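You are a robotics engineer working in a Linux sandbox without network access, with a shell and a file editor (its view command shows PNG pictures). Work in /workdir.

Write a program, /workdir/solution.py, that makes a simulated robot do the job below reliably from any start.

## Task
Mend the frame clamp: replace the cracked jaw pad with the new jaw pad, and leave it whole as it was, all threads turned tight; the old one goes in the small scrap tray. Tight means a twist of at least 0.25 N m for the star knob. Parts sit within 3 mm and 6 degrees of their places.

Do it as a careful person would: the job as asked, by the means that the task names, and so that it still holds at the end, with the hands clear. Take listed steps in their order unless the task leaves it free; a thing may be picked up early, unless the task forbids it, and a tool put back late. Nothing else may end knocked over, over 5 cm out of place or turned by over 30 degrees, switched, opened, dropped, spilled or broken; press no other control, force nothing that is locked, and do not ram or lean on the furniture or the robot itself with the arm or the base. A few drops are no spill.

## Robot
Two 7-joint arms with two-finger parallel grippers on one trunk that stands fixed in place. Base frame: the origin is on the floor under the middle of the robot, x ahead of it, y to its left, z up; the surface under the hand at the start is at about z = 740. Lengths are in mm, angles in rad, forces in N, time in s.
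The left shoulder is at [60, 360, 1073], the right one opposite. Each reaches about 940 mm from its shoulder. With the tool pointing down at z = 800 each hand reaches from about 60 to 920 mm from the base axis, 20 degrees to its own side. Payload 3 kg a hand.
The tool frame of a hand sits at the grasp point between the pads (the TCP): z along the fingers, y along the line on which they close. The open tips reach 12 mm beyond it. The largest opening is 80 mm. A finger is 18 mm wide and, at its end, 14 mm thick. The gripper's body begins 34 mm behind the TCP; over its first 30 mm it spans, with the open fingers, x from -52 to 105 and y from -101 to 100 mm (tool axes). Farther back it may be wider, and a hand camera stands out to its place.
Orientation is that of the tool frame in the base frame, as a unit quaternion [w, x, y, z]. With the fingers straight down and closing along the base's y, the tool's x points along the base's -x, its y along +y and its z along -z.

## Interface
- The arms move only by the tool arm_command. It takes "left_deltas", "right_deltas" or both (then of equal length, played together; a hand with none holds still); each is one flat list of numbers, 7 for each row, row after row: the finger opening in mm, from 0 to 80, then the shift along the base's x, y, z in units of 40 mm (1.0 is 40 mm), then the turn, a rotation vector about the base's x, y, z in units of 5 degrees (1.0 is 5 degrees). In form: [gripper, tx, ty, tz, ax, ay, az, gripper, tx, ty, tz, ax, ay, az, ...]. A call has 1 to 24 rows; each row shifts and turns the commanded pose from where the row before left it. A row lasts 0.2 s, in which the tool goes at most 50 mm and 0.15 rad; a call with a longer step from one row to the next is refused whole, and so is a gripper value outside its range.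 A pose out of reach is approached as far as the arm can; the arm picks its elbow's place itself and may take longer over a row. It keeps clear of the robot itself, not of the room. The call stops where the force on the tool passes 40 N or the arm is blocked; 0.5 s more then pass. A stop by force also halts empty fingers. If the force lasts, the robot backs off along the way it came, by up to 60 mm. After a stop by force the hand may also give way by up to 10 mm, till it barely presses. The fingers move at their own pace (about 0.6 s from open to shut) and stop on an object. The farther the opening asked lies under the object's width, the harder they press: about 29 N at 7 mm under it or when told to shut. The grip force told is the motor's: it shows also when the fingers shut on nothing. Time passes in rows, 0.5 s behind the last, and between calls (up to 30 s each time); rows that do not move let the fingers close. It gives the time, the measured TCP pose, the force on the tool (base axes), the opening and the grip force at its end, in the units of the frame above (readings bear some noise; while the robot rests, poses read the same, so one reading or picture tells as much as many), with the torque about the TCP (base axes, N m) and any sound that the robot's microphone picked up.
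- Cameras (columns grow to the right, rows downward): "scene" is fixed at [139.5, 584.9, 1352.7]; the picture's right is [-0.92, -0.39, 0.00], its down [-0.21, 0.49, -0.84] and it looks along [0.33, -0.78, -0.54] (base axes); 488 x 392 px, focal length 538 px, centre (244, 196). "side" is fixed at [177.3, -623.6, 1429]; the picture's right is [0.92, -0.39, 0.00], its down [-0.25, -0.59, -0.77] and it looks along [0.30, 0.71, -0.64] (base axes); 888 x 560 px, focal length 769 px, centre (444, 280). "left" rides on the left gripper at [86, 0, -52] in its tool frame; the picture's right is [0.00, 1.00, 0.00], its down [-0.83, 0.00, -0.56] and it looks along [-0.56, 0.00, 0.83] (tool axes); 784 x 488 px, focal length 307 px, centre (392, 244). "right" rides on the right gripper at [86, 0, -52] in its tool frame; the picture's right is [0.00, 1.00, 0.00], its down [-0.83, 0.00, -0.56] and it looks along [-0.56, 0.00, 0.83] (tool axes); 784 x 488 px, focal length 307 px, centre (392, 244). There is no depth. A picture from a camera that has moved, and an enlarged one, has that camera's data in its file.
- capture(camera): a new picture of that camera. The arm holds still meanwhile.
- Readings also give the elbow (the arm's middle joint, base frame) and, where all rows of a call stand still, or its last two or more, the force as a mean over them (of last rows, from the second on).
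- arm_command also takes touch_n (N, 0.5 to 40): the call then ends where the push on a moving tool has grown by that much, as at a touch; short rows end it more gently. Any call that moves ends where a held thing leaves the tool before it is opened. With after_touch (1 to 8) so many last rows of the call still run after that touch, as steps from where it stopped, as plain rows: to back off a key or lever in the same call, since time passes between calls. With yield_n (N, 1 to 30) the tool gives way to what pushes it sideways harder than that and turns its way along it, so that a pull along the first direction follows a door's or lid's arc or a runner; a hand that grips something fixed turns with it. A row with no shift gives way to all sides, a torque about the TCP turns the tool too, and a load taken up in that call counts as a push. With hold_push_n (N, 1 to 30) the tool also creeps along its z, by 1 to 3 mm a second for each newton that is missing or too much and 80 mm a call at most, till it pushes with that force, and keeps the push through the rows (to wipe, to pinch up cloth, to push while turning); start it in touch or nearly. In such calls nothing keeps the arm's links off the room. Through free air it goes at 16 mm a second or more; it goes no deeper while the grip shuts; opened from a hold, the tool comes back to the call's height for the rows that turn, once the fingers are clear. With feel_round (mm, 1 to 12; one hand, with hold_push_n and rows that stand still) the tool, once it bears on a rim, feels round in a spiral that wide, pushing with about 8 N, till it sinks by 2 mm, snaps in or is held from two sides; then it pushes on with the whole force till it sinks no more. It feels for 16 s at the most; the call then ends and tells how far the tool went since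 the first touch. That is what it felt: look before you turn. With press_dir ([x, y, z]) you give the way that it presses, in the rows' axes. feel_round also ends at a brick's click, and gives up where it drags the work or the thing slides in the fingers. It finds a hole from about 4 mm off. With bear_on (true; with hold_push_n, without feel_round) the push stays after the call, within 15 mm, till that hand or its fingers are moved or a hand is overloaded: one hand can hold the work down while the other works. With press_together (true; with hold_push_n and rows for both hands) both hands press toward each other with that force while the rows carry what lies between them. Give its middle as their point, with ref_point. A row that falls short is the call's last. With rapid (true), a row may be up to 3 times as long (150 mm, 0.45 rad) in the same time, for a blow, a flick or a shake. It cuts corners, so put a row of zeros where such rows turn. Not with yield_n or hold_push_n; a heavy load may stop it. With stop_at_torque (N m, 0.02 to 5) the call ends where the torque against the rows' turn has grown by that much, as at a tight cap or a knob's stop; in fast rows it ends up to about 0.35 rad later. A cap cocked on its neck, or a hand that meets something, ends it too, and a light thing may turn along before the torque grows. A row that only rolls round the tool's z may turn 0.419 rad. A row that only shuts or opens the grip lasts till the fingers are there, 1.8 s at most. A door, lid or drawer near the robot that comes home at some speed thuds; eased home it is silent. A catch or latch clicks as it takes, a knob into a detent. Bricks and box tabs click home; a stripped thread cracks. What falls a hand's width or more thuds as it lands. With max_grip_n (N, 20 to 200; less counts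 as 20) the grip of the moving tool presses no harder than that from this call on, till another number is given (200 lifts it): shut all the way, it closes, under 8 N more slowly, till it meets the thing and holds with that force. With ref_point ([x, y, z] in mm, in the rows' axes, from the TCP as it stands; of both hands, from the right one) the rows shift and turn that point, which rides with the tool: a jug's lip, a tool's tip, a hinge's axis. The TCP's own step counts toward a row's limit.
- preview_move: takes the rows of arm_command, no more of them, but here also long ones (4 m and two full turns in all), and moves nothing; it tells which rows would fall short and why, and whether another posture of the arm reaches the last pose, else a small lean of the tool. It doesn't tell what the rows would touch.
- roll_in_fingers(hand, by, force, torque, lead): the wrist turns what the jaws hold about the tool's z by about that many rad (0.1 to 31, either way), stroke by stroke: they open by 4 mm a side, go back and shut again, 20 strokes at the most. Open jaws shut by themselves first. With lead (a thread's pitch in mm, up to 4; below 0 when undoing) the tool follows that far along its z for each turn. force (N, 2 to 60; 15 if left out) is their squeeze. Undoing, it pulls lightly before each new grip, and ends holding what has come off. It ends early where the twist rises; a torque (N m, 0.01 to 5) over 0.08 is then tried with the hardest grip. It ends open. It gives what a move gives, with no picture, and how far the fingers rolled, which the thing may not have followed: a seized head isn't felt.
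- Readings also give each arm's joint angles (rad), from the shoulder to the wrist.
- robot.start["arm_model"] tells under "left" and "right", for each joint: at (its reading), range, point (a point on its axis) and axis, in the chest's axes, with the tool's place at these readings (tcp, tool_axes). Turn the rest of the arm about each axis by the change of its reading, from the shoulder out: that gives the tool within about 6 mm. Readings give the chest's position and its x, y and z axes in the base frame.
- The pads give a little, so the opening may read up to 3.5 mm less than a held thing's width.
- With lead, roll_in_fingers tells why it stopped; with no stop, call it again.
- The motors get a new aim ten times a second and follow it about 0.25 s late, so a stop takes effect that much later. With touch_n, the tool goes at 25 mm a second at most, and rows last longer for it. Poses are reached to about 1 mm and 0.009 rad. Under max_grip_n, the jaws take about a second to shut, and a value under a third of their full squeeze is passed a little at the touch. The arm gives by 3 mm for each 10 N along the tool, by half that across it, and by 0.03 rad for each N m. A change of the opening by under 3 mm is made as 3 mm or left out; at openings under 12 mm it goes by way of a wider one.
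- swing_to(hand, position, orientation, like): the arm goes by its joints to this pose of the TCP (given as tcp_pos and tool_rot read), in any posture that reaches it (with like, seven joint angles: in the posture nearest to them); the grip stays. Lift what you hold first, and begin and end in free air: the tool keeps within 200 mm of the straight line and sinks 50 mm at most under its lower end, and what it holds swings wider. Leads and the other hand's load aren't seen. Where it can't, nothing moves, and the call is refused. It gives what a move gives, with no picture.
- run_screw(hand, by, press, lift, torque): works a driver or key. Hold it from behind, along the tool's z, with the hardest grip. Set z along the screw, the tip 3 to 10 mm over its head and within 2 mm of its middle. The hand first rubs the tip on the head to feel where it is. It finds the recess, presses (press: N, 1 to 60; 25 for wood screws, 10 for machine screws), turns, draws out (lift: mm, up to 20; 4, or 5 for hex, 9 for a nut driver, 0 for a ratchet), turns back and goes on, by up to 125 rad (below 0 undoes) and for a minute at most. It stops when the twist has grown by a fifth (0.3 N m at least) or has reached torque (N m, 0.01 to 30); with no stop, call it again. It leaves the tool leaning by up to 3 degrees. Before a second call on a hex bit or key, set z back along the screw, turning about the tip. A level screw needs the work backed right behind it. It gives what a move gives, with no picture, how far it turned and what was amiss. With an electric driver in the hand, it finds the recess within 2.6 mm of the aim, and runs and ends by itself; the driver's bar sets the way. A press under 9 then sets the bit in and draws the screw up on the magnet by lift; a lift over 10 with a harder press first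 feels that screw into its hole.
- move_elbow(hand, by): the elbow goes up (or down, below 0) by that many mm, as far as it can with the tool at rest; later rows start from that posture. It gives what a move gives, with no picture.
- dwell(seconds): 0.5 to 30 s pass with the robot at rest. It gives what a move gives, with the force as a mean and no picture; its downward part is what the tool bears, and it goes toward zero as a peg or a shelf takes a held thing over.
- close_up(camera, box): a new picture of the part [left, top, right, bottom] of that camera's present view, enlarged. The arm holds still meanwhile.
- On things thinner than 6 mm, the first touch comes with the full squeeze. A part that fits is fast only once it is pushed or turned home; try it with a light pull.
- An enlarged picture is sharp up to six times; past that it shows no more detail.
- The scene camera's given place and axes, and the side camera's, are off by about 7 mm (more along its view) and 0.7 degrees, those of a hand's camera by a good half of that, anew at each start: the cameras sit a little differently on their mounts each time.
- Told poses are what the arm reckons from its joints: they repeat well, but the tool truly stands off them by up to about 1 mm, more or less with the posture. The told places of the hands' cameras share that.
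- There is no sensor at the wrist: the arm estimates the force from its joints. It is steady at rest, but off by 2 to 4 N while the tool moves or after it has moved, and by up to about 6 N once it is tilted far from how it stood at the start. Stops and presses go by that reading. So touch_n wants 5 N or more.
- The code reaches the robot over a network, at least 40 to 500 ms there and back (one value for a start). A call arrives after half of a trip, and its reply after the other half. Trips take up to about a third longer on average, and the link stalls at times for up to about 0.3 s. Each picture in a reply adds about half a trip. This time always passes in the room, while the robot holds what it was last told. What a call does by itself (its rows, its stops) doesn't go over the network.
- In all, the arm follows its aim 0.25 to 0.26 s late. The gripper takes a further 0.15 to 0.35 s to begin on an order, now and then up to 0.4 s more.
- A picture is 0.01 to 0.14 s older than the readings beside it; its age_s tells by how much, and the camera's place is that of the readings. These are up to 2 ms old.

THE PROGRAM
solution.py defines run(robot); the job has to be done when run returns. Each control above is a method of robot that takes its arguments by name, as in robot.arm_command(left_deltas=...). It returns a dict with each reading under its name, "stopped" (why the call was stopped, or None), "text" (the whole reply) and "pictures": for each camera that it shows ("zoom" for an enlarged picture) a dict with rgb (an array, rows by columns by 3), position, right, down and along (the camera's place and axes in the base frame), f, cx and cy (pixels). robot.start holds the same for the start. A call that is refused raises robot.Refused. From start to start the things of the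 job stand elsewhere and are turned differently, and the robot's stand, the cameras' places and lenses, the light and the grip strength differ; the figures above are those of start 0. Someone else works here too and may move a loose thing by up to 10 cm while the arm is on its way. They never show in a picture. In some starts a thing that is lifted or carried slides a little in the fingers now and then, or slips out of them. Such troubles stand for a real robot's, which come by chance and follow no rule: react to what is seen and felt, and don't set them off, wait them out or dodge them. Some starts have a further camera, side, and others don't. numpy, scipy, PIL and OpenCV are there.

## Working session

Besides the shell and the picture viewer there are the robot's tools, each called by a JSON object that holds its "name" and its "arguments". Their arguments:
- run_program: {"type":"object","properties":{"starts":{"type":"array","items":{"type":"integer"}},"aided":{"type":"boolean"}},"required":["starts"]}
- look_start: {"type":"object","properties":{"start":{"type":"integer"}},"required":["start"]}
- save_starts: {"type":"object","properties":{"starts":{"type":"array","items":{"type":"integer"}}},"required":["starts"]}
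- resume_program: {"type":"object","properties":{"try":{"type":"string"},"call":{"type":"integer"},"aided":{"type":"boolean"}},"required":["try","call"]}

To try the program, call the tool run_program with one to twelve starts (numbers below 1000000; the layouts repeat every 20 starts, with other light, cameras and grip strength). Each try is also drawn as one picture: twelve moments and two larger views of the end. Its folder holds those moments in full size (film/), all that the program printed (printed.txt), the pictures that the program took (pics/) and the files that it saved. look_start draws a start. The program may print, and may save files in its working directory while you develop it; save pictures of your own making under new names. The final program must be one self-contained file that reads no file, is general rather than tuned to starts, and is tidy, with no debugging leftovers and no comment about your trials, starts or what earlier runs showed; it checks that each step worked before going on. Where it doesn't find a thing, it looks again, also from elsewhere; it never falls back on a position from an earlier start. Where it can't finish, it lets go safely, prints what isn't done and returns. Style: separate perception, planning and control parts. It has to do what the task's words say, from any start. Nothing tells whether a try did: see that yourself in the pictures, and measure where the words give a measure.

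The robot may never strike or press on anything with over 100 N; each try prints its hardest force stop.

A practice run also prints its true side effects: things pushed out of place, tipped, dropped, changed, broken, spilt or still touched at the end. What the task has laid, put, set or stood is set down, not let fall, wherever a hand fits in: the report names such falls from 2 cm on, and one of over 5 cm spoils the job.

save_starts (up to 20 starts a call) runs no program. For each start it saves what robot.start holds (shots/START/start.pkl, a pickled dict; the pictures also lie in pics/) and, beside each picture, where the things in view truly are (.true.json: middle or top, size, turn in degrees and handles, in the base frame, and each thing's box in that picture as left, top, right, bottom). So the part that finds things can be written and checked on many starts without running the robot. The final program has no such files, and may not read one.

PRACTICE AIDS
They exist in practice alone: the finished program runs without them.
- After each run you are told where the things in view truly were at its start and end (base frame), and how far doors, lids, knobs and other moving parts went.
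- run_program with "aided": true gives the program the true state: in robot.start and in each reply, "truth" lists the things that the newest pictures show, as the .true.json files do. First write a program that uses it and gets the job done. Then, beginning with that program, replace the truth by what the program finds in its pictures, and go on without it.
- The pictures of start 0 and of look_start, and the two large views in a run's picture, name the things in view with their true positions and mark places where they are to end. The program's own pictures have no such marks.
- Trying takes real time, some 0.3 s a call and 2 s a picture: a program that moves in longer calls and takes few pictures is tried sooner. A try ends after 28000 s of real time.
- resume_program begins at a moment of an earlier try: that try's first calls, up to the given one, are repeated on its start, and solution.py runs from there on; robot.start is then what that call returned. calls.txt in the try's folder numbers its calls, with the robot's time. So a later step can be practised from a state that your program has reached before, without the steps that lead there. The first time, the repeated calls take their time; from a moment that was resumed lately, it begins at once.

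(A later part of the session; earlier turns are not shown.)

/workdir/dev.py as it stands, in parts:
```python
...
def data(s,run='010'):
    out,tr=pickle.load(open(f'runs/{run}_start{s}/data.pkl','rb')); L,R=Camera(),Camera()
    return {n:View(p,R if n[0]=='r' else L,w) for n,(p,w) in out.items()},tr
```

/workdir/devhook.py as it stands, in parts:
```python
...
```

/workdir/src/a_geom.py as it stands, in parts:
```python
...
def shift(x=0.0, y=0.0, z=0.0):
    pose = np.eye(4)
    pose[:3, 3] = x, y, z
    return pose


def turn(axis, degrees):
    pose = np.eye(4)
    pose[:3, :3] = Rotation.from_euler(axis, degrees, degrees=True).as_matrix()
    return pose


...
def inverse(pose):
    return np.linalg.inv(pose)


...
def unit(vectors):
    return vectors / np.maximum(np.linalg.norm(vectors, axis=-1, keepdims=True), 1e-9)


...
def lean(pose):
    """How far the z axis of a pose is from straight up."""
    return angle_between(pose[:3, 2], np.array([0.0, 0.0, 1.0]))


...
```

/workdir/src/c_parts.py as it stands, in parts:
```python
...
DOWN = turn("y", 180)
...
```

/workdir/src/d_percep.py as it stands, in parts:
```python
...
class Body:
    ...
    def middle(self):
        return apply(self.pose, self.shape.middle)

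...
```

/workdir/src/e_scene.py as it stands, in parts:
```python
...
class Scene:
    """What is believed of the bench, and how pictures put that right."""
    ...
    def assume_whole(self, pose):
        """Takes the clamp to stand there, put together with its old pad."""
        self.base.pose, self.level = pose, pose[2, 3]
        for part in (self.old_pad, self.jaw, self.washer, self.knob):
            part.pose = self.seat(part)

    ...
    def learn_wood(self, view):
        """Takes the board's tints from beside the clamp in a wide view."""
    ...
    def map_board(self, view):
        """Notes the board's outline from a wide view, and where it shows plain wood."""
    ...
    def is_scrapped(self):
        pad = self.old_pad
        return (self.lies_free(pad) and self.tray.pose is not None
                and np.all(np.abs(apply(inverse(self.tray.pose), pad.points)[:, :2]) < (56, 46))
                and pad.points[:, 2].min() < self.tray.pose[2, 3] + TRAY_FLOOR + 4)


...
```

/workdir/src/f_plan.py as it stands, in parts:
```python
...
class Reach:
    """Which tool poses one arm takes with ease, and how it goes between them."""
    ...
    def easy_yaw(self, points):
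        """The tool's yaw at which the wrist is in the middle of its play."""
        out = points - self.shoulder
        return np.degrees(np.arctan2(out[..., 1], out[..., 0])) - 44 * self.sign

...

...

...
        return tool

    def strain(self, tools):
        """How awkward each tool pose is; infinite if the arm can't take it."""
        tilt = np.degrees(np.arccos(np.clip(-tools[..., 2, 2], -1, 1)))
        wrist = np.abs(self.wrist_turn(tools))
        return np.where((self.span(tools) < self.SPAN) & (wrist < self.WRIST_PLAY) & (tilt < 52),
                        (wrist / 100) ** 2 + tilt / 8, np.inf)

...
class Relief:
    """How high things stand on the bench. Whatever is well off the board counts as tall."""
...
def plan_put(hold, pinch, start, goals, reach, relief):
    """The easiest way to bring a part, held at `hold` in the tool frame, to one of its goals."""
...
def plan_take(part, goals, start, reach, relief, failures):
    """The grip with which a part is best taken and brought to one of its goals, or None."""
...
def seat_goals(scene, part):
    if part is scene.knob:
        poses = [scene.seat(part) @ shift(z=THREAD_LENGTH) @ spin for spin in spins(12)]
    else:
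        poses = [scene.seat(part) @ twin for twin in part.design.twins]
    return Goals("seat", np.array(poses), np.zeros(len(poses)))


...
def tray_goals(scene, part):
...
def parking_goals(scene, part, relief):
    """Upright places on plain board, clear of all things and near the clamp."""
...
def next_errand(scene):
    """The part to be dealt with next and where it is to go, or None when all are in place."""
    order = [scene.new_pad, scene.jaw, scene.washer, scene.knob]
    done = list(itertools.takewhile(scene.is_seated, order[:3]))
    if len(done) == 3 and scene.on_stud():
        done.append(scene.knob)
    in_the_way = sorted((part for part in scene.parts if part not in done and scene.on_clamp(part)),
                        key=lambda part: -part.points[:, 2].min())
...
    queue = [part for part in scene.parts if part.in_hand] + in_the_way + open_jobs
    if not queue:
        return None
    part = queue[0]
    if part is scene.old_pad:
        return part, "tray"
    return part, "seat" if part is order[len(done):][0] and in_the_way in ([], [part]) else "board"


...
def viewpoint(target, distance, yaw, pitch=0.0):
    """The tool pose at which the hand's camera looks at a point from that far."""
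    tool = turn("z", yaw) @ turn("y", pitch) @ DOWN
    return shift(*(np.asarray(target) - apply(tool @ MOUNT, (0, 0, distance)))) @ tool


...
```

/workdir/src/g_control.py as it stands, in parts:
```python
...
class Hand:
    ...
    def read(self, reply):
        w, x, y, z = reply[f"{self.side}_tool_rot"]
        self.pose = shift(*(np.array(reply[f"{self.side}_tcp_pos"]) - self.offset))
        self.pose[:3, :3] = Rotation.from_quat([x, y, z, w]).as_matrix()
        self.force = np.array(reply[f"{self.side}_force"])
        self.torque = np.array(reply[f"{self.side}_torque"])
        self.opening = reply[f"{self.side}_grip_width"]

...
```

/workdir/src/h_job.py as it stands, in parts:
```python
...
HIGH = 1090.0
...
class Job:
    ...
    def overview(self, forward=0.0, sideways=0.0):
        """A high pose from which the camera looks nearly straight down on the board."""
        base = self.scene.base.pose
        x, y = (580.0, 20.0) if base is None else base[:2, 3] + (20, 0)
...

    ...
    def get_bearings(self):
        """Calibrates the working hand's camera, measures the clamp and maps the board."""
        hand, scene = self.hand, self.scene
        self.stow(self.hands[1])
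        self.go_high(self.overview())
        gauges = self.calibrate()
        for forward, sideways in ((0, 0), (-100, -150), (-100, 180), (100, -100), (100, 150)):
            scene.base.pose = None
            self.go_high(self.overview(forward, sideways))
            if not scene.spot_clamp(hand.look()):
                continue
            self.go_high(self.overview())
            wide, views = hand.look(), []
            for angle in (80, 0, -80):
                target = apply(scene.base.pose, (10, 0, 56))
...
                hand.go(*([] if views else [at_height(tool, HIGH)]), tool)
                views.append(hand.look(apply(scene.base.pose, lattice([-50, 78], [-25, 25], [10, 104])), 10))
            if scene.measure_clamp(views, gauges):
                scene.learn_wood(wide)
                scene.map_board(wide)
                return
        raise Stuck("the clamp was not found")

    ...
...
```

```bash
        hand, grip = self.choose_grip(part, kind)
        for _ in range(3):
            self.use(hand)
            hand.order = grip.opening
            self.travel(shift(z=HOVER) @ grip.tool)
            if not self.inspect(part):
                return
            hand, grip = self.choose_grip(part, kind)
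            if hand is self.hand and gap_xy(grip.tool, hand.aim) < 12 and twist_between(grip.tool, hand.aim) < 25:
                break
        else:
            raise Mishap(f"the {part.name} keeps moving")
        lead_in = part.design.lead_in if self.scene.on_clamp(part) else 0.0
        self.reach_for(part, grip)
        self.grasp(part, grip.pinch)
        if not hand.move(shift(z=lead_in + 6) @ hand.aim, step=5, touch_n=15):
            raise Mishap(f"the {part.name} did not come up freely")

    def reach_for(self, part, grip):
        hand = self.hand
        hand.order = grip.opening
        hand.go(at_height(grip.tool, hand.aim[2, 3]))
        if hand.lower(grip.tool, slow_from=4, beyond=0) > 2.5:
            self.failed_grips.append(grip.tool)
            part.pose = None
            raise Mishap(f"the fingers met something on their way to the {part.name}")

    def shut_on(self, part, pinch):
        hand = self.hand
        hand.set_fingers(pinch.width - 10)
        if not -4 < hand.opening - pinch.width < 3:
            self.failed_grips.append(hand.aim)
            part.pose = None
            hand.set_fingers(pinch.width + 12)
            raise Mishap(f"the fingers did not shut on the {part.name}")

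    def grasp(self, part, pinch):
        """Shuts on a part and measures how it sits between the fingers."""
        self.shut_on(part, pinch)
        view = self.hand.look(part.points, 10)
        expected = centred(inverse(view.tool) @ part.pose, pinch)
        part.pose, part.in_hand = expected, True
        self.held, self.pinch, self.must_regrip = part, pinch, False
        seen = self.scene.fit_held(view, part, pinch)
        self.hold_error = np.zeros(3) if seen is None else sight_error(view, part, seen)
        if seen is not None:
            part.pose = shift(*-self.hold_error) @ seen

    def is_holding(self):
        return self.hand.opening > max(self.pinch.width - 6, 2.0)

    def forget_load(self):
        self.held.pose, self.held.in_hand = None, False
        self.held = None

    def check_hold(self, also=()):
        """Measures anew how the held part sits. Gives the view, which shows the other points too."""
        hand, part = self.hand, self.held
        if not self.is_holding():
            raise Mishap(f"the {part.name} slipped out")
        view = hand.look(np.concatenate([apply(hand.pose, part.points), *also]), 10)
        seen = self.scene.fit_held(view, part, self.pinch)
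        if seen is not None:
            part.pose = shift(*-self.hold_error) @ seen
        return view

    def choose_put(self, part, kind):
        relief = Relief(self.scene)
        for goals in self.choices(part, "board" if self.must_regrip else kind, relief):
            put = plan_put(part.pose, self.pinch, self.hand.aim, goals, self.hand.reach, relief)
            if put is not None:
                return goals.kind, put
        raise Stuck(f"there is no place to set down the {part.name}")

    def put(self, part, kind):
        hand, scene = self.hand, self.scene
        if not self.is_holding():
            raise Mishap(f"the {part.name} slipped out")
        kind, put = self.choose_put(part, kind)
        if kind == "seat":
            self.travel(shift(z=max(HOVER, part.design.lead_in + 20)) @ put.tool)
            scene.refit_clamp(self.check_hold([self.clamp_corners()]))
            self.insert(part)
            return
        self.travel(shift(z=HOVER if kind == "tray" else 42) @ put.tool)
        view = self.check_hold([scene.tray.points] if kind == "tray" else [])
        if kind == "tray" and not scene.confirm(view, scene.tray):
            self.look_for(scene.tray, hand.look())
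            return
        kind, put = self.choose_put(part, kind)
        self.travel(shift(z=42) @ put.tool)
        if hand.lower(put.tool, slow_from=6, beyond=12) > 5:
            scene.bare &= np.linalg.norm(grid_points(0) - at_height(put.tool, 0)[:3, 3], axis=2) > 50
            raise Mishap(f"something is in the way of the {part.name}")
        self.release(part, put, resting_z=(put.tool @ part.pose)[2, 3])

    def insert(self, part):
        """Lowers the held part into its seat, feeling round it if it catches on the rim."""
        hand, entry = self.hand, part.design.lead_in - THREAD_LENGTH * (part is self.scene.knob)
        for aside in SEARCH_PATTERN:
            for _ in range(2):
                kind, put = self.choose_put(part, "seat")
                if kind != "seat":
                    self.must_regrip = True
                    return
                if part is self.scene.knob:
                    put = put._replace(tool=wound_back(put.tool, self.scene.base.pose[:3, 3], hand.reach))
                above = shift(z=entry + 6) @ put.tool @ shift(*aside)
                arrived = gap_xy(above, hand.aim) < 4 and abs((above - hand.aim)[2, 3]) < 4
                hand.go(at_height(above, max(above[2, 3], hand.aim[2, 3])), above, step=25)
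                if arrived:
                    break
                self.check_hold()
            short = hand.lower(put.tool @ shift(*aside), slow_from=entry + 6)
            if not self.is_holding():
                raise Mishap(f"the {part.name} slipped out")
            if part is self.scene.knob and short < 2 and self.start_thread():
                return
            if part is not self.scene.knob and short < 3:
                self.release(part, put, resting_z=(put.tool @ part.pose)[2, 3])
                return
            hand.go(shift(z=max(entry + 12 - short, 8)) @ hand.aim, step=8)
        self.must_regrip = True
        raise Mishap(f"the {part.name} does not go into its place")

    def let_go(self, part, opening, resting_z):
        hand = self.hand
        if not self.is_holding():
            raise Mishap(f"the {part.name} slipped out")
        part.pose, part.in_hand, self.held = at_height(hand.pose @ part.pose, resting_z), False, None
        hand.set_fingers(opening)

    def release(self, part, put, resting_z):
        """Lets go, draws back and looks whether the part stayed where it was put."""
        self.let_go(part, put.opening, resting_z)
        self.hand.go(shift(z=HOVER) @ self.hand.aim, step=22)
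        if self.inspect(part, LOOSE_SLACK):
            part.pose = settled(part, resting_z)

    # ---- the knob

    def grip_knob(self, way):
        """Takes a new grip on the knob, at the far end of the wrist's play."""
        hand, knob = self.hands[0], self.scene.knob
        self.use(hand)
        grip = knob_grip(knob, hand.reach, way)
        hand.order = grip.opening
        if gap_xy(hand.aim, knob.pose) < 6 and abs((hand.aim - grip.tool)[2, 3]) < 4:
            back = hand.reach.yaw(grip.tool) - hand.reach.yaw(hand.aim)
            if not hand.follow(helix(hand.aim, knob.pose[:3, 3], back, 0, 22)):
                raise Mishap("the open fingers caught on the star knob")
            found = self.scene.confirm(hand.look(knob.points, 8), knob, (1, 1, 0.05, 0.05, 0.05, 5))
            if found:
                grip = knob_grip(knob, hand.reach, way)
                hand.go(grip.tool)
        else:
            self.travel(shift(z=HOVER) @ grip.tool)
            found = self.inspect(knob)
            if found:
                grip = knob_grip(knob, hand.reach, way)
                self.reach_for(knob, grip)
        if not found:
            raise Mishap("the star knob is not where it should be")
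        self.shut_on(knob, grip.pinch)
        return grip

    def turn_knob(self, way, step, **stops):
        """Turns the gripped knob as far as the wrist goes. Tells whether it went all the way."""
        hand, knob = self.hand, self.scene.knob
        axis, start = knob.pose[:3, 3], hand.reach.yaw(hand.aim)
        stroke = way * hand.reach.WRIST_PLAY - hand.reach.wrist_turn(hand.aim)
        through = hand.follow(helix(hand.aim, axis, stroke, PITCH, step), **stops)
        knob.pose = helix(knob.pose, axis, hand.reach.yaw(hand.pose) - start, PITCH, 360)[-1]
        return through

    def knob_is_free(self):
        """Pulls lightly on the gripped knob, and puts it back if it holds."""
        hand = self.hand
        start, height, pull = hand.aim, hand.pose[2, 3], hand.force[2]
        hand.move(shift(z=3.5) @ start, step=1.8)
        if hand.pose[2, 3] - height + 0.3 * (hand.force[2] - pull) > 1.2:
            return True
        hand.move(start, step=1.8)
        return False

    def unscrew(self):
        hand, scene = self.hands[0], self.scene
        self.tight = False
        while scene.knob_rise() < THREAD_LENGTH + 5:
            grip = self.grip_knob(1)
            if not self.turn_knob(1, 22):
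                raise Mishap("the star knob does not turn")
            if scene.knob_rise() > THREAD_LENGTH - 3 and self.knob_is_free():
                scene.knob.pose = shift(z=3.5) @ scene.knob.pose
                self.grasp(scene.knob, grip.pinch)
                hand.move(shift(z=12) @ hand.aim, step=4, touch_n=15)
                return
            hand.set_fingers(grip.opening)
        raise Stuck("the star knob does not come off")

    def start_thread(self):
        """Turns the held knob on the stud, and lets go of it if it has caught."""
        hand, knob = self.hand, self.scene.knob
        axis = (hand.aim @ knob.pose)[:3, 3]
        hand.move(shift(z=-1) @ hand.aim)
        stroke = -hand.reach.WRIST_PLAY - hand.reach.wrist_turn(hand.aim)
        hand.follow(helix(hand.aim, axis, stroke, PITCH, 15), stop_at_torque=TIGHTENING_TORQUE)
        hand.move(shift(z=1) @ hand.aim)
        if self.knob_is_free():
            return False
        self.let_go(knob, 66, self.scene.seat(knob)[2, 3] + THREAD_LENGTH + PITCH * stroke / 360)
        knob.pose = settled(knob, knob.pose[2, 3])
        return True

    def tighten(self):
        hand, scene = self.hands[0], self.scene
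        while scene.knob_rise() > -3:
            grip = self.grip_knob(-1)
            step = 22 if scene.knob_rise() > 2.2 else 6
            stopped = not self.turn_knob(-1, step, stop_at_torque=TIGHTENING_TORQUE)
            hand.set_fingers(grip.opening)
            if stopped:
                self.tight = True
                hand.go(shift(z=HOVER) @ hand.aim, step=22)
                self.inspect(scene.knob, LOOSE_SLACK)
                return
        raise Stuck("the star knob does not get tight")

    # ---- the end

    def finish(self):
        self.stow(self.hand)


def run(robot):
    job = Job(robot)
    try:
        job.run()
        print("The clamp is mended and the cracked pad is in the scrap tray.")
    except (Stuck, Mishap) as reason:
        print(f"Not finished: {reason}.")
    job.finish()
E
cat >> src/f_plan.py <<'E'
def wound_back(tool, axis_point, reach):
    """The same pose about an upright axis, with all the wrist's play left for turning clockwise."""
    return about(axis_point, turn("z", reach.WRIST_PLAY - 4 - reach.wrist_turn(tool))) @ tool


SEARCH_PATTERN = [(0, 0), (0, 0), (1.2, 0), (-1.2, 0), (0, 1.2), (0, -1.2), (2.4, 0), (-2.4, 0)]


E
cat >> src/e_scene.py <<'E'
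def alignment(direction, wanted):
    """The least turn that takes one direction to another."""
    axis = unit(np.cross(direction, wanted))
    return nudge([0, 0, 0, *(axis * np.radians(angle_between(direction, wanted)))])


def centred(pose, pinch):
    """Where a part at this pose in the tool frame ends when the fingers shut on it."""
    middle, axis = apply(pose, pinch.middle), pose[:3, :3] @ pinch.axis
    return shift(y=-middle[1]) @ about(middle, alignment(axis, np.array([0, np.sign(axis[1]), 0]))) @ pose


def sight_error(view, part, seen):
    """How far a fit of a held part is off along the line of sight, judged by its known height."""
    middle = apply(seen, part.shape.middle)
    ray = middle - view.pose(True)[:3, 3]
    up = view.tool[2, :3]
    return ray * np.clip(dot(middle - part.middle, up) / dot(ray, up), -0.03, 0.03)


def settled(part, z):
    """A part's pose made level, if it is nearly so, with its origin at height z."""
    up = part.pose[:3, 2] * np.sign(part.pose[2, 2])
    if angle_between(up, np.array([0.0, 0.0, 1.0])) > 4.5:
        return part.pose
    return at_height(about(part.middle, alignment(up, np.array([0.0, 0.0, 1.0]))) @ part.pose, z)


E
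cat > devhook.py <<'E'


# ======== development only
import pickle as _pk, time as _t, traceback as _tb
np.set_printoptions(suppress=True,precision=2,linewidth=200)
_S=dict(n=0,truth={},time=0,job=None,views={})
def _log(*a): print(f"[{_S['time']:.0f}]",*a,flush=True)
class _Spy:
    def __init__(s,r): s.r=r; s.start=r.start; s.Refused=r.Refused; s.calls=0; s.note(r.start)
    def note(s,rep):
        for t in rep.get('truth') or []: _S['truth'][t['name']]=t
        _S['time']=rep.get('time_s',_S['time'])
    def __getattr__(s,k):
        f=getattr(s.r,k)
        def g(**kw):
            s.calls+=1; _S['calls']=s.calls
            rep=f(**kw); s.note(rep)
            if k=='arm_command':
                h='left' if 'left_deltas' in kw else 'right'
                ex=' | '.join(l for l in rep['text'].split('\n') if l and not l.startswith(('left_','right_','chest','time_s','truth','stopped')))[:200]
                o={a:b for a,b in kw.items() if 'deltas' not in a}
                if rep['stopped'] or 'stop_at_torque' in o or 'sound' in ex:
                    _log(f"   c{s.calls} {o} p={rep[h+'_tcp_pos']} w={rep[h+'_grip_width']} F={rep[h+'_force']} T={rep[h+'_torque']} stop={str(rep['stopped'])[:110]} {ex}")
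            return rep
        return g
def _true(p):
    for n,t in _S['truth'].items():
        if p.name in n: return t
def _cmp(p,tool=None):
    if p.pose is None: return 'None'
    P=p.pose if not p.in_hand else tool@p.pose
    m=apply(P,p.shape.middle); t=_true(p); s=f"{m} yaw {heading(P):.1f} lean {lean(P):.1f}"
    if t: s+=f" | true-est {np.array(t['centre'])-m} yaw {t['yaw']} tilt {t.get('tilt')}"
    return s
def _wrap(cls,name,after=None,before=None):
    f=getattr(cls,name)
    def g(s,*a,**k):
        if before: before(s,*a,**k)
        t=_t.process_time(); r=f(s,*a,**k); _S['dt']=_t.process_time()-t
        if after: after(s,r,*a,**k)
        return r
    setattr(cls,name,g)
_fit=fit
def fit(views,slacks,*a,**k):
    r=_fit(views,slacks,*a,**k); _S['sup']=[round(float(x),2) for x in r.values()]; return r
def _pic(view,bodies,tag):
    im=view.rgb[:,:,::-1].copy()
    bodies=[b for b in bodies if b.pose is not None]
    for b in bodies:
        for u,v in view.pixels(visible_edges(view,b,bodies)[0]): cv2.circle(im,(int(u*16),int(v*16)),12,(255,0,255),-1,cv2.LINE_AA,4)
    cv2.putText(im,f"{view.n} {tag}",(3,20),0,0.7,(0,255,255),2); cv2.imwrite(f"o{view.n:03d}.jpg",im,[1,85])
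def _looked(h,v,*a,**k):
    _S['n']+=1; v.n=_S['n']; sc=_S['job'].scene
    _pk.dump(dict(pic=dict(rgb=v.rgb,f=v.f,cx=v.centre[0]+.5,cy=v.centre[1]+.5,position=v.told[:3,3],right=v.told[:3,0],down=v.told[:3,1],along=v.told[:3,2]),opening=v.opening,corr=v.camera.correction,wood=v.camera.wood,
      level=sc.level,base=sc.base.pose,board=np.packbits(sc.board),parts={p.name:(p.pose,p.in_hand) for p in sc.parts+[sc.tray]},truth=dict(_S['truth'])),open(f"v{v.n:03d}.pkl",'wb'))
_wrap(Hand,'look',_looked)
def _conf(s,r,view,p,*a):
    _log(f"  v{view.n} confirm {p.name} {r} sup {_S['sup']} like {s.likeness(view,p) if r else -1:.2f} {_cmp(p)}"); _pic(view,s.bodies(),p.name)
_wrap(Scene,'confirm',_conf)
def _rec(s,r,view,p,place):
    _log(f"  v{view.n} recognise {p.name} at {place} {r} {_cmp(p)} cpu {_S['dt']:.1f}"); _pic(view,s.bodies(),'rec '+p.name)
_wrap(Scene,'recognise',_rec)
_wrap(Scene,'refit_clamp',lambda s,r,view:_log(f"  v{view.n} base {r:.2f} {s.base.pose[:3,3]} {heading(s.base.pose):.2f}"))
_wrap(Scene,'measure_clamp',lambda s,r,*a:_log(f"  clamp {r} {_S['sup']} {s.base.pose[:3,3]} {heading(s.base.pose):.2f}"))
def _held(s,r,view,p,pinch):
    if r is None: _log(f"  v{view.n} held {p.name} FAILED {_S['sup']}"); _pic(view,[p],'held?'); return
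    b=Part(p.name,p.design,p.colour); b.pose=r; b.in_hand=True
    _log(f"  v{view.n} held {p.name} sup {_S['sup']} w {view.opening} change {b.middle-p.middle} rot {np.degrees(rotation_vector(r@inverse(p.pose)))} {_cmp(b,view.tool)}"); _pic(view,[b],'held')
_wrap(Scene,'fit_held',_held)
for _n in 'take put search unscrew tighten insert recover start_thread finish'.split():
    _wrap(Job,_n,before=lambda s,*a,_n=_n:_log(f"== {_n}",*[getattr(x,'name',x) for x in a],f"(after call {_S.get('calls',0)})"))
_wrap(Job,'choose_grip',lambda s,r,*a:_log(f"  grip {r[0].side} {r[1].tool[:3,3]} yaw {r[0].reach.yaw(r[1].tool):.0f} tilt {180-lean(r[1].tool):.0f} open {r[1].opening:.0f} cpu {_S['dt']:.1f}"))
_wrap(Hand,'lower',lambda s,r,tool,*a,**k:_log(f"  lower to {tool[:3,3]} yaw {s.reach.yaw(tool):.0f} tilt {180-lean(tool):.1f} short {r:.2f} off {(s.pose-tool)[:2,3]} F {s.force}"))
_wrap(Job,'knob_is_free',lambda s,r:_log(f"  free {r} z {s.hand.pose[2,3]:.1f} F {s.hand.force}"))
_run=run
_init=Job.__init__
def _i(s,r): _S['job']=s; _init(s,r)
Job.__init__=_i
def run(robot):
    import sys,io
    out=sys.stdout
    with open('log.txt','w') as f:
        sys.stdout=f
        try: _run(_Spy(robot))
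        except Exception: _tb.print_exc(file=f)
        finally: sys.stdout=out
    print(''.join(l for l in open('log.txt') if not l.startswith('['))[-900:])
E
cat > build.sh <<'E'
#!/bin/bash
cd /workdir; cat src/[a-z]_*.py > solution.py
[ "$1" = dev ] && cat devhook.py $2 >> solution.py
python3 -c "import solution" && wc -l solution.py
E
chmod +x build.sh; ./build.sh dev; python3 t2.py; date
```

```text
1771 solution.py
1 [5.18 0.12 0.21]   scrap tray 1 True [-0.2  2.2 -0.2] 0.1 lean 0 sup 0.69 like 0.94  new jaw pad 4 True [ 1.1  0.4 -0.2] -0.0 lean 0 sup 0.86 like 0.86
2 [4.96 0.12 0.25]   scrap tray 1 True [-0.1  0.5  0.2] 0.2 lean 0 sup 0.73 like 0.93  new jaw pad 2 True [ 0.9 -0.7  0.2] 0.0 lean 0 sup 0.85 like 0.88
3 [5.17 0.14 0.22]   scrap tray 1 True [3.9 2.  0.3] 0.2 lean 0 sup 0.67 like 0.93  new jaw pad 4 True [ 3.6 -1.3  0.3] 0.9 lean 0 sup 0.83 like 0.90
4 [5.15 0.13 0.23]   scrap tray 1 True [-1.7  0.9  0.5] 0.1 lean 0 sup 0.75 like 0.98  new jaw pad 3 True [ 0.7 -1.2  0.5] 0.4 lean 0 sup 0.87 like 0.88
5 [5.13 0.13 0.21]   scrap tray 1 True [-1.6  1.2 -0.2] 0.3 lean 0 sup 0.65 like 0.96  new jaw pad 4 True [ 0.3 -0.1 -0.2] 0.2 lean 0 sup 0.68 like 0.84
6 [5.13 0.11 0.19]   scrap tray 1 True [-1.   1.7 -0.2] 0.1 lean 0 sup 0.63 like 0.93  new jaw pad 3 True [ 0.4 -0.  -0.1] -0.1 lean 0 sup 0.84 like 0.89
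7 [5.41 0.13 0.21]   scrap tray 1 True [-1.4 -0.2  0.3] -0.2 lean 0 sup 0.61 like 0.94  new jaw pad 2 True [ 1.5 -1.6  0.3] 0.2 lean 0 sup 0.90 like 0.86
8 [5.22 0.07 0.16]   scrap tray 1 True [-0.7 -0.6 -0.6] 0.0 lean 0 sup 0.57 like 0.96  new jaw pad 2 True [-0.3 -2.9 -0.6] 0.5 lean 0 sup 0.68 like 0.84
9 [5.07 0.19 0.26]   scrap tray 1 True [-0.2  1.1  0.1] 0.3 lean 0 sup 0.61 like 0.95  new jaw pad 2 True [ 0.6 -1.3  0.1] 0.5 lean 0 sup 0.88 like 0.88
10 [4.96 0.12 0.24]   scrap tray 1 True [-1.7  0.5 -1.3] -0.3 lean 0 sup 0.67 like 0.87  new jaw pad 2 True [-0.4 -0.2 -1.3] -0.1 lean 0 sup 0.85 like 0.92
11 [5.08 0.1  0.2 ]   scrap tray 1 True [ 0.4  1.9 -0.1] -0.0 lean 0 sup 0.75 like 0.97  new jaw pad 2 True [ 1.3 -0.5 -0.1] 0.2 lean 0 sup 0.89 like 0.88
12 [5.1  0.1  0.18]   scrap tray 1 True [1.5 0.  0. ] 0.2 lean 0 sup 0.80 like 0.95  new jaw pad 4 True [ 1.5 -0.9  0. ] -0.2 lean 0 sup 0.90 like 0.88
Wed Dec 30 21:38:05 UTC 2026
```

{"name": "run_program", "arguments": {"starts": [1,2,4,10], "aided": true}}

```text
start 1: the program ran to its end; ended at 37 s after 24 calls; force stops 0; side effects: none; picture: runs/011_start1/film.png
truly, at the start (base frame, mm): new jaw pad middle [392.0, 4.0, 764.0], turned 26.0 degrees; clamp upper jaw middle [490.0, -17.0, 810.0], turned -90.0 degrees; thrust washer middle [490.0, -31.0, 822.0], turned -90.0 degrees; star knob middle [489.0, -31.0, 839.0], turned -90.0 degrees; cracked jaw pad middle [490.0, 20.0, 784.0], turned -90.0 degrees; clamp scrap top [520.0, -235.0, 753.0], turned -90.0 degrees; frame clamp leaflet middle [743.0, 68.0, 873.0], turned -95.0 degrees; small scrap tray middle [520.0, -235.0, 763.0], turned -90.0 degrees; folded green t-shirt middle [674.0, -544.0, 769.0], turned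 -89.0 degrees; folded green t-shirt middle [691.0, -539.0, 749.0], turned -91.0 degrees; clamp lower jaw middle [490.0, -53.0, 792.0], turned -90.0 degrees; green crew t-shirt middle [644.0, 509.0, 797.0], its own corners (two of the hem, then the upper outer ends) [[552.0, 545.0, 746.0], [591.0, 515.0, 745.0], [536.0, 420.0, 754.0], [555.0, 480.0, 745.0]], the middle of its top edge [682.0, 504.0, 841.0], 11% lying open; frame clamp kit board middle [445.0, -30.0, 751.0], turned -90.0 degrees
truly, at the end (base frame, mm): new jaw pad middle [392.0, 4.0, 764.0], turned 26.0 degrees; clamp upper jaw middle [490.0, -17.0, 810.0], turned -90.0 degrees; thrust washer middle [490.0, -31.0, 822.0], turned -90.0 degrees; star knob middle [489.0, -31.0, 839.0], turned -90.0 degrees; cracked jaw pad middle [490.0, 20.0, 784.0], turned -90.0 degrees; clamp scrap top [520.0, -235.0, 753.0], turned -90.0 degrees; clamp lower jaw middle [490.0, -53.0, 792.0], turned -90.0 degrees; frame clamp kit board middle [445.0, -30.0, 751.0], turned -90.0 degrees; frame clamp leaflet middle [743.0, 68.0, 873.0], turned -95.0 degrees; small scrap tray middle [520.0, -235.0, 763.0], turned -90.0 degrees; folded green t-shirt middle [674.0, -544.0, 769.0], turned -89.0 degrees; folded green t-shirt middle [691.0, -539.0, 749.0], turned -91.0 degrees
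Traceback (most recent call last):
  File "solution.py", line 1768, in run
    try: _run(_Spy(robot))
         ~~~~^^^^^^^^^^^^^
  File "solution.py", line 1680, in run
    job.run()
    ~~~~~~~^^
  File "solution.py", line 1286, in run
    if not self.step():
           ~~~~~~~~~^^
  File "solution.py", line 1300, in step
    errand = next_errand(scene)
  File "solution.py", line 1112, in next_errand
    open_jobs = [part for part in [scene.old_pad][scene.is_scrapped():] + order[len(done):]]
                                  ~~~~~~~~~~~~~~~^^^^^^^^^^^^^^^^^^^^^^
TypeError: slice indices must be integers or None or have an __index__ method

start 2: the program ran to its end; ended at 25 s after 11 calls; force stops 0; side effects: none; picture: runs/011_start2/film.png
truly, at the start (base frame, mm): new jaw pad middle [497.0, 148.0, 764.0], turned 159.0 degrees; clamp upper jaw middle [590.0, -67.0, 810.0], turned -90.0 degrees; thrust washer middle [590.0, -81.0, 822.0], turned -90.0 degrees; star knob middle [589.0, -81.0, 839.0], turned -90.0 degrees; cracked jaw pad middle [590.0, -30.0, 784.0], turned -90.0 degrees; clamp scrap top [620.0, -285.0, 753.0], turned -90.0 degrees; small scrap tray middle [620.0, -285.0, 763.0], turned -90.0 degrees; clamp lower jaw middle [590.0, -103.0, 792.0], turned -90.0 degrees; frame clamp kit board middle [545.0, -80.0, 751.0], turned -90.0 degrees; green crew t-shirt middle [744.0, 459.0, 797.0], its own corners (two of the hem, then the upper outer ends) [[652.0, 495.0, 746.0], [691.0, 465.0, 745.0], [636.0, 370.0, 754.0], [655.0, 430.0, 745.0]], the middle of its top edge [782.0, 454.0, 841.0], 11% lying open
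truly, at the end (base frame, mm): new jaw pad middle [497.0, 148.0, 764.0], turned 159.0 degrees; clamp upper jaw middle [590.0, -67.0, 810.0], turned -90.0 degrees; thrust washer middle [590.0, -81.0, 822.0], turned -90.0 degrees; star knob middle [589.0, -81.0, 839.0], turned -90.0 degrees; cracked jaw pad middle [590.0, -30.0, 784.0], turned -90.0 degrees; clamp scrap top [620.0, -285.0, 753.0], turned -90.0 degrees
Not finished: the left hand fell short of its aim.

start 4: the program ran to its end; ended at 35 s after 23 calls; force stops 0; side effects: none; picture: runs/011_start4/film.png
truly, at the start (base frame, mm): new jaw pad middle [475.0, 110.0, 764.0], turned 75.0 degrees; clamp upper jaw middle [540.0, 133.0, 810.0], turned -90.0 degrees; thrust washer middle [540.0, 119.0, 822.0], turned -90.0 degrees; star knob middle [538.0, 119.0, 839.0], turned -90.0 degrees; cracked jaw pad middle [540.0, 170.0, 784.0], turned -90.0 degrees; clamp scrap top [570.0, -85.0, 753.0], turned -90.0 degrees; small scrap tray middle [570.0, -85.0, 763.0], turned -90.0 degrees; clamp lower jaw middle [540.0, 97.0, 792.0], turned -90.0 degrees; frame clamp kit board middle [495.0, 120.0, 751.0], turned -90.0 degrees; frame clamp leaflet middle [813.0, 40.0, 873.0], turned -91.0 degrees
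truly, at the end (base frame, mm): new jaw pad middle [475.0, 110.0, 764.0], turned 75.0 degrees; clamp upper jaw middle [540.0, 133.0, 810.0], turned -90.0 degrees; thrust washer middle [540.0, 119.0, 822.0], turned -90.0 degrees; star knob middle [538.0, 119.0, 839.0], turned -90.0 degrees; cracked jaw pad middle [540.0, 170.0, 784.0], turned -90.0 degrees; clamp scrap top [570.0, -85.0, 753.0], turned -90.0 degrees; clamp lower jaw middle [540.0, 97.0, 792.0], turned -90.0 degrees; frame clamp kit board middle [495.0, 120.0, 751.0], turned -90.0 degrees; frame clamp leaflet middle [813.0, 40.0, 873.0], turned -91.0 degrees; small scrap tray middle [570.0, -85.0, 763.0], turned -90.0 degrees
Traceback (most recent call last):
  File "solution.py", line 1768, in run
    try: _run(_Spy(robot))
         ~~~~^^^^^^^^^^^^^
  File "solution.py", line 1680, in run
    job.run()
    ~~~~~~~^^
  File "solution.py", line 1286, in run
    if not self.step():
           ~~~~~~~~~^^
  File "solution.py", line 1300, in step
    errand = next_errand(scene)
  File "solution.py", line 1112, in next_errand
    open_jobs = [part for part in [scene.old_pad][scene.is_scrapped():] + order[len(done):]]
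                                  ~~~~~~~~~~~~~~~^^^^^^^^^^^^^^^^^^^^^^
TypeError: slice indices must be integers or None or have an __index__ method

start 10: the program ran to its end; ended at 21 s after 11 calls; force stops 0; side effects: none; picture: runs/011_start10/film.png
truly, at the start (base frame, mm): new jaw pad middle [567.0, -7.0, 764.0], turned -36.0 degrees; clamp upper jaw middle [640.0, 33.0, 810.0], turned -90.0 degrees; thrust washer middle [640.0, 19.0, 822.0], turned -90.0 degrees; star knob middle [639.0, 19.0, 839.0], turned -90.0 degrees; cracked jaw pad middle [640.0, 70.0, 784.0], turned -90.0 degrees; clamp scrap top [670.0, -185.0, 753.0], turned -90.0 degrees; small scrap tray middle [670.0, -185.0, 763.0], turned -90.0 degrees; frame clamp kit board middle [595.0, 20.0, 751.0], turned -90.0 degrees; clamp lower jaw middle [640.0, -3.0, 792.0], turned -90.0 degrees; folded green t-shirt middle [824.0, -494.0, 769.0], turned -89.0 degrees
truly, at the end (base frame, mm): new jaw pad middle [567.0, -7.0, 764.0], turned -36.0 degrees; clamp upper jaw middle [640.0, 33.0, 810.0], turned -90.0 degrees; thrust washer middle [640.0, 19.0, 822.0], turned -90.0 degrees; star knob middle [639.0, 19.0, 839.0], turned -90.0 degrees; cracked jaw pad middle [640.0, 70.0, 784.0], turned -90.0 degrees; clamp scrap top [670.0, -185.0, 753.0], turned -90.0 degrees
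Not finished: the left hand fell short of its aim.
```

```bash
cd /workdir; python3 - <<'E'
s=open('src/f_plan.py').read()
s=s.replace("open_jobs = [part for part in [scene.old_pad][scene.is_scrapped():] + order[len(done):]]","open_jobs = ([] if scene.is_scrapped() else [scene.old_pad]) + order[len(done):]")
s=s.replace('''    def strain(self, tools):
        """How awkward each tool pose is; infinite if the arm can't take it."""
        span = np.linalg.norm(tools[..., :3, 3] - 210 * tools[..., :3, 2] - self.shoulder, axis=-1)
''','''    def span(self, tools):
        """How far the wrist is from the shoulder."""
        return np.linalg.norm(tools[..., :3, 3] - 210 * tools[..., :3, 2] - self.shoulder, axis=-1)

    def drawn_in(self, tool):
        """The pose, moved level toward the shoulder until it is well within reach."""
        while self.span(tool) > self.SPAN - 40:
            tool = shift(*5 * unit((self.shoulder - tool[:3, 3])[:2])) @ tool
        return tool

    def strain(self, tools):
        """How awkward each tool pose is; infinite if the arm can't take it."""
''').replace("np.where((span < self.SPAN)","np.where((self.span(tools) < self.SPAN)")
open('src/f_plan.py','w').write(s)
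s=open('src/h_job.py').read()
s=s.replace('return shift(x + forward, y + sideways, HIGH) @ turn("y", 28) @ DOWN','return self.hand.reach.drawn_in(shift(x + forward, y + sideways, HIGH) @ turn("y", 28) @ DOWN)')
s=s.replace("tool = viewpoint(target, 200, hand.reach.easy_yaw(target) + angle)","tool = hand.reach.drawn_in(viewpoint(target, 200, hand.reach.easy_yaw(target) + angle))")
open('src/h_job.py','w').write(s)
E
wc -l src/*.py; ./build.sh dev
cat > t4.py <<'E'
from dev import *
np.set_printoptions(suppress=True,precision=1)
# offline dry run of the planner on every collected layout
for s in range(1,13):
    V,tr=data(s); S=Scene(); v=V['survey']; p,v.camera.correction,_=pickle.load(open(f'runs/010_start{s}/fit.pkl','rb')); S.assume_whole(p)
    S.learn_wood(v); S.map_board(v)
    S.tray.pose=shift(*tr['small scrap tray']['centre'][:2],S.level)@turn('z',90); t=tr['new jaw pad']; S.new_pad.pose=shift(*t['centre'][:2],S.level)@turn('z',t['yaw'])
    R=[Reach('left'),Reach('right')]; start=shift(500,0,900)@DOWN; o=''; t0=time.time()
    for i in range(14):
        e=next_errand(S)
        if e is None: break
        part,kind=e; rel=Relief(S,part); g=None
        for goals in ([seat_goals(S,part)] if kind=='seat' else [tray_goals(S,part)] if kind=='tray' else [])+[parking_goals(S,part,rel)]:
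            for r in R:
                g=plan_take(part,goals,start,r,rel,[])
                if g: break
            if g: break
        if not g: o+=' STUCK '+part.name; break
        hold=inverse(g.tool)@part.pose; put=plan_put(hold,g.pinch,g.tool,goals,r,rel); part.pose=put.tool@hold
        o+=f" {part.name.split()[-1 if 'pad' not in part.name else 0]}>{goals.kind[0]}{'R' if r.sign<0 else ''}"+(f"/t{180-lean(g.tool):.0f}" if lean(g.tool)<179 else '')+(f"({part.middle[0]-p[0,3]:.0f},{part.middle[1]-p[1,3]:.0f})" if goals.kind=='board' else '')
    print(s,o,'%.0fs'%(time.time()-t0))
E
python3 t4.py
```

```text
  100 src/a_geom.py
  103 src/b_models.py
  124 src/c_parts.py
  294 src/d_percep.py
  303 src/e_scene.py
  246 src/f_plan.py
   96 src/g_control.py
  427 src/h_job.py
 1693 total
1780 solution.py
1  knob>b(-70,-100) washer>b(-110,-40) jaw>b(-10,180) cracked>t new>s jaw>s washer>s knob>s 2s
2  knob>b(-70,-100) washer>b(-130,0) jaw>b(10,180) cracked>t/t20 new>s jaw>s washer>s knob>s 2s
3  knob>b(-70,-100) washer>b(-130,0) jaw>b(10,180) cracked>t new>s jaw>s washer>s knob>s 2s
4  knob>b(-70,-100) washer>b(-130,20) jaw>b(-110,140) cracked>t new>b(10,160) new>s jaw>s washer>s knob>s 2s
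5  knob>b(-70,-100) washer>b(-130,0) jaw>b(30,180) cracked>t new>s jaw>s washer>s knob>s 2s
6  knob>b(-70,-100) washer>b(-130,0) jaw>b(-110,120) cracked>t new>s jaw>s washer>s knob>s 2s
7  knob>b(-70,-100) washer>b(-130,0) jaw>b(-110,120) cracked>t new>s jaw>s washer>s knob>s 2s
8  knob>b(-70,-100) washer>b(-130,0) jaw>b(-110,120) cracked>t new>s jaw>s washer>s knob>s 2s
9  knob>b(-70,-100) washer>b(-130,0) jaw>b(-10,180) cracked>t new>s jaw>s washer>s knob>s 2s
10  knob>b(-90,80) washer>b(-130,20) jaw>b(-70,-160) cracked>t/t10 new>s/t20 jaw>s washer>s knob>s 2s
11  knob>b(-110,0) washer>b(-70,-100) jaw>b(-150,-120) cracked>t new>s jaw>s washer>s knob>s 1s
12  knob>b(-70,-100) washer>b(-130,0) jaw>b(10,180) cracked>t/t10 new>s jaw>s washer>s knob>s 2s
```

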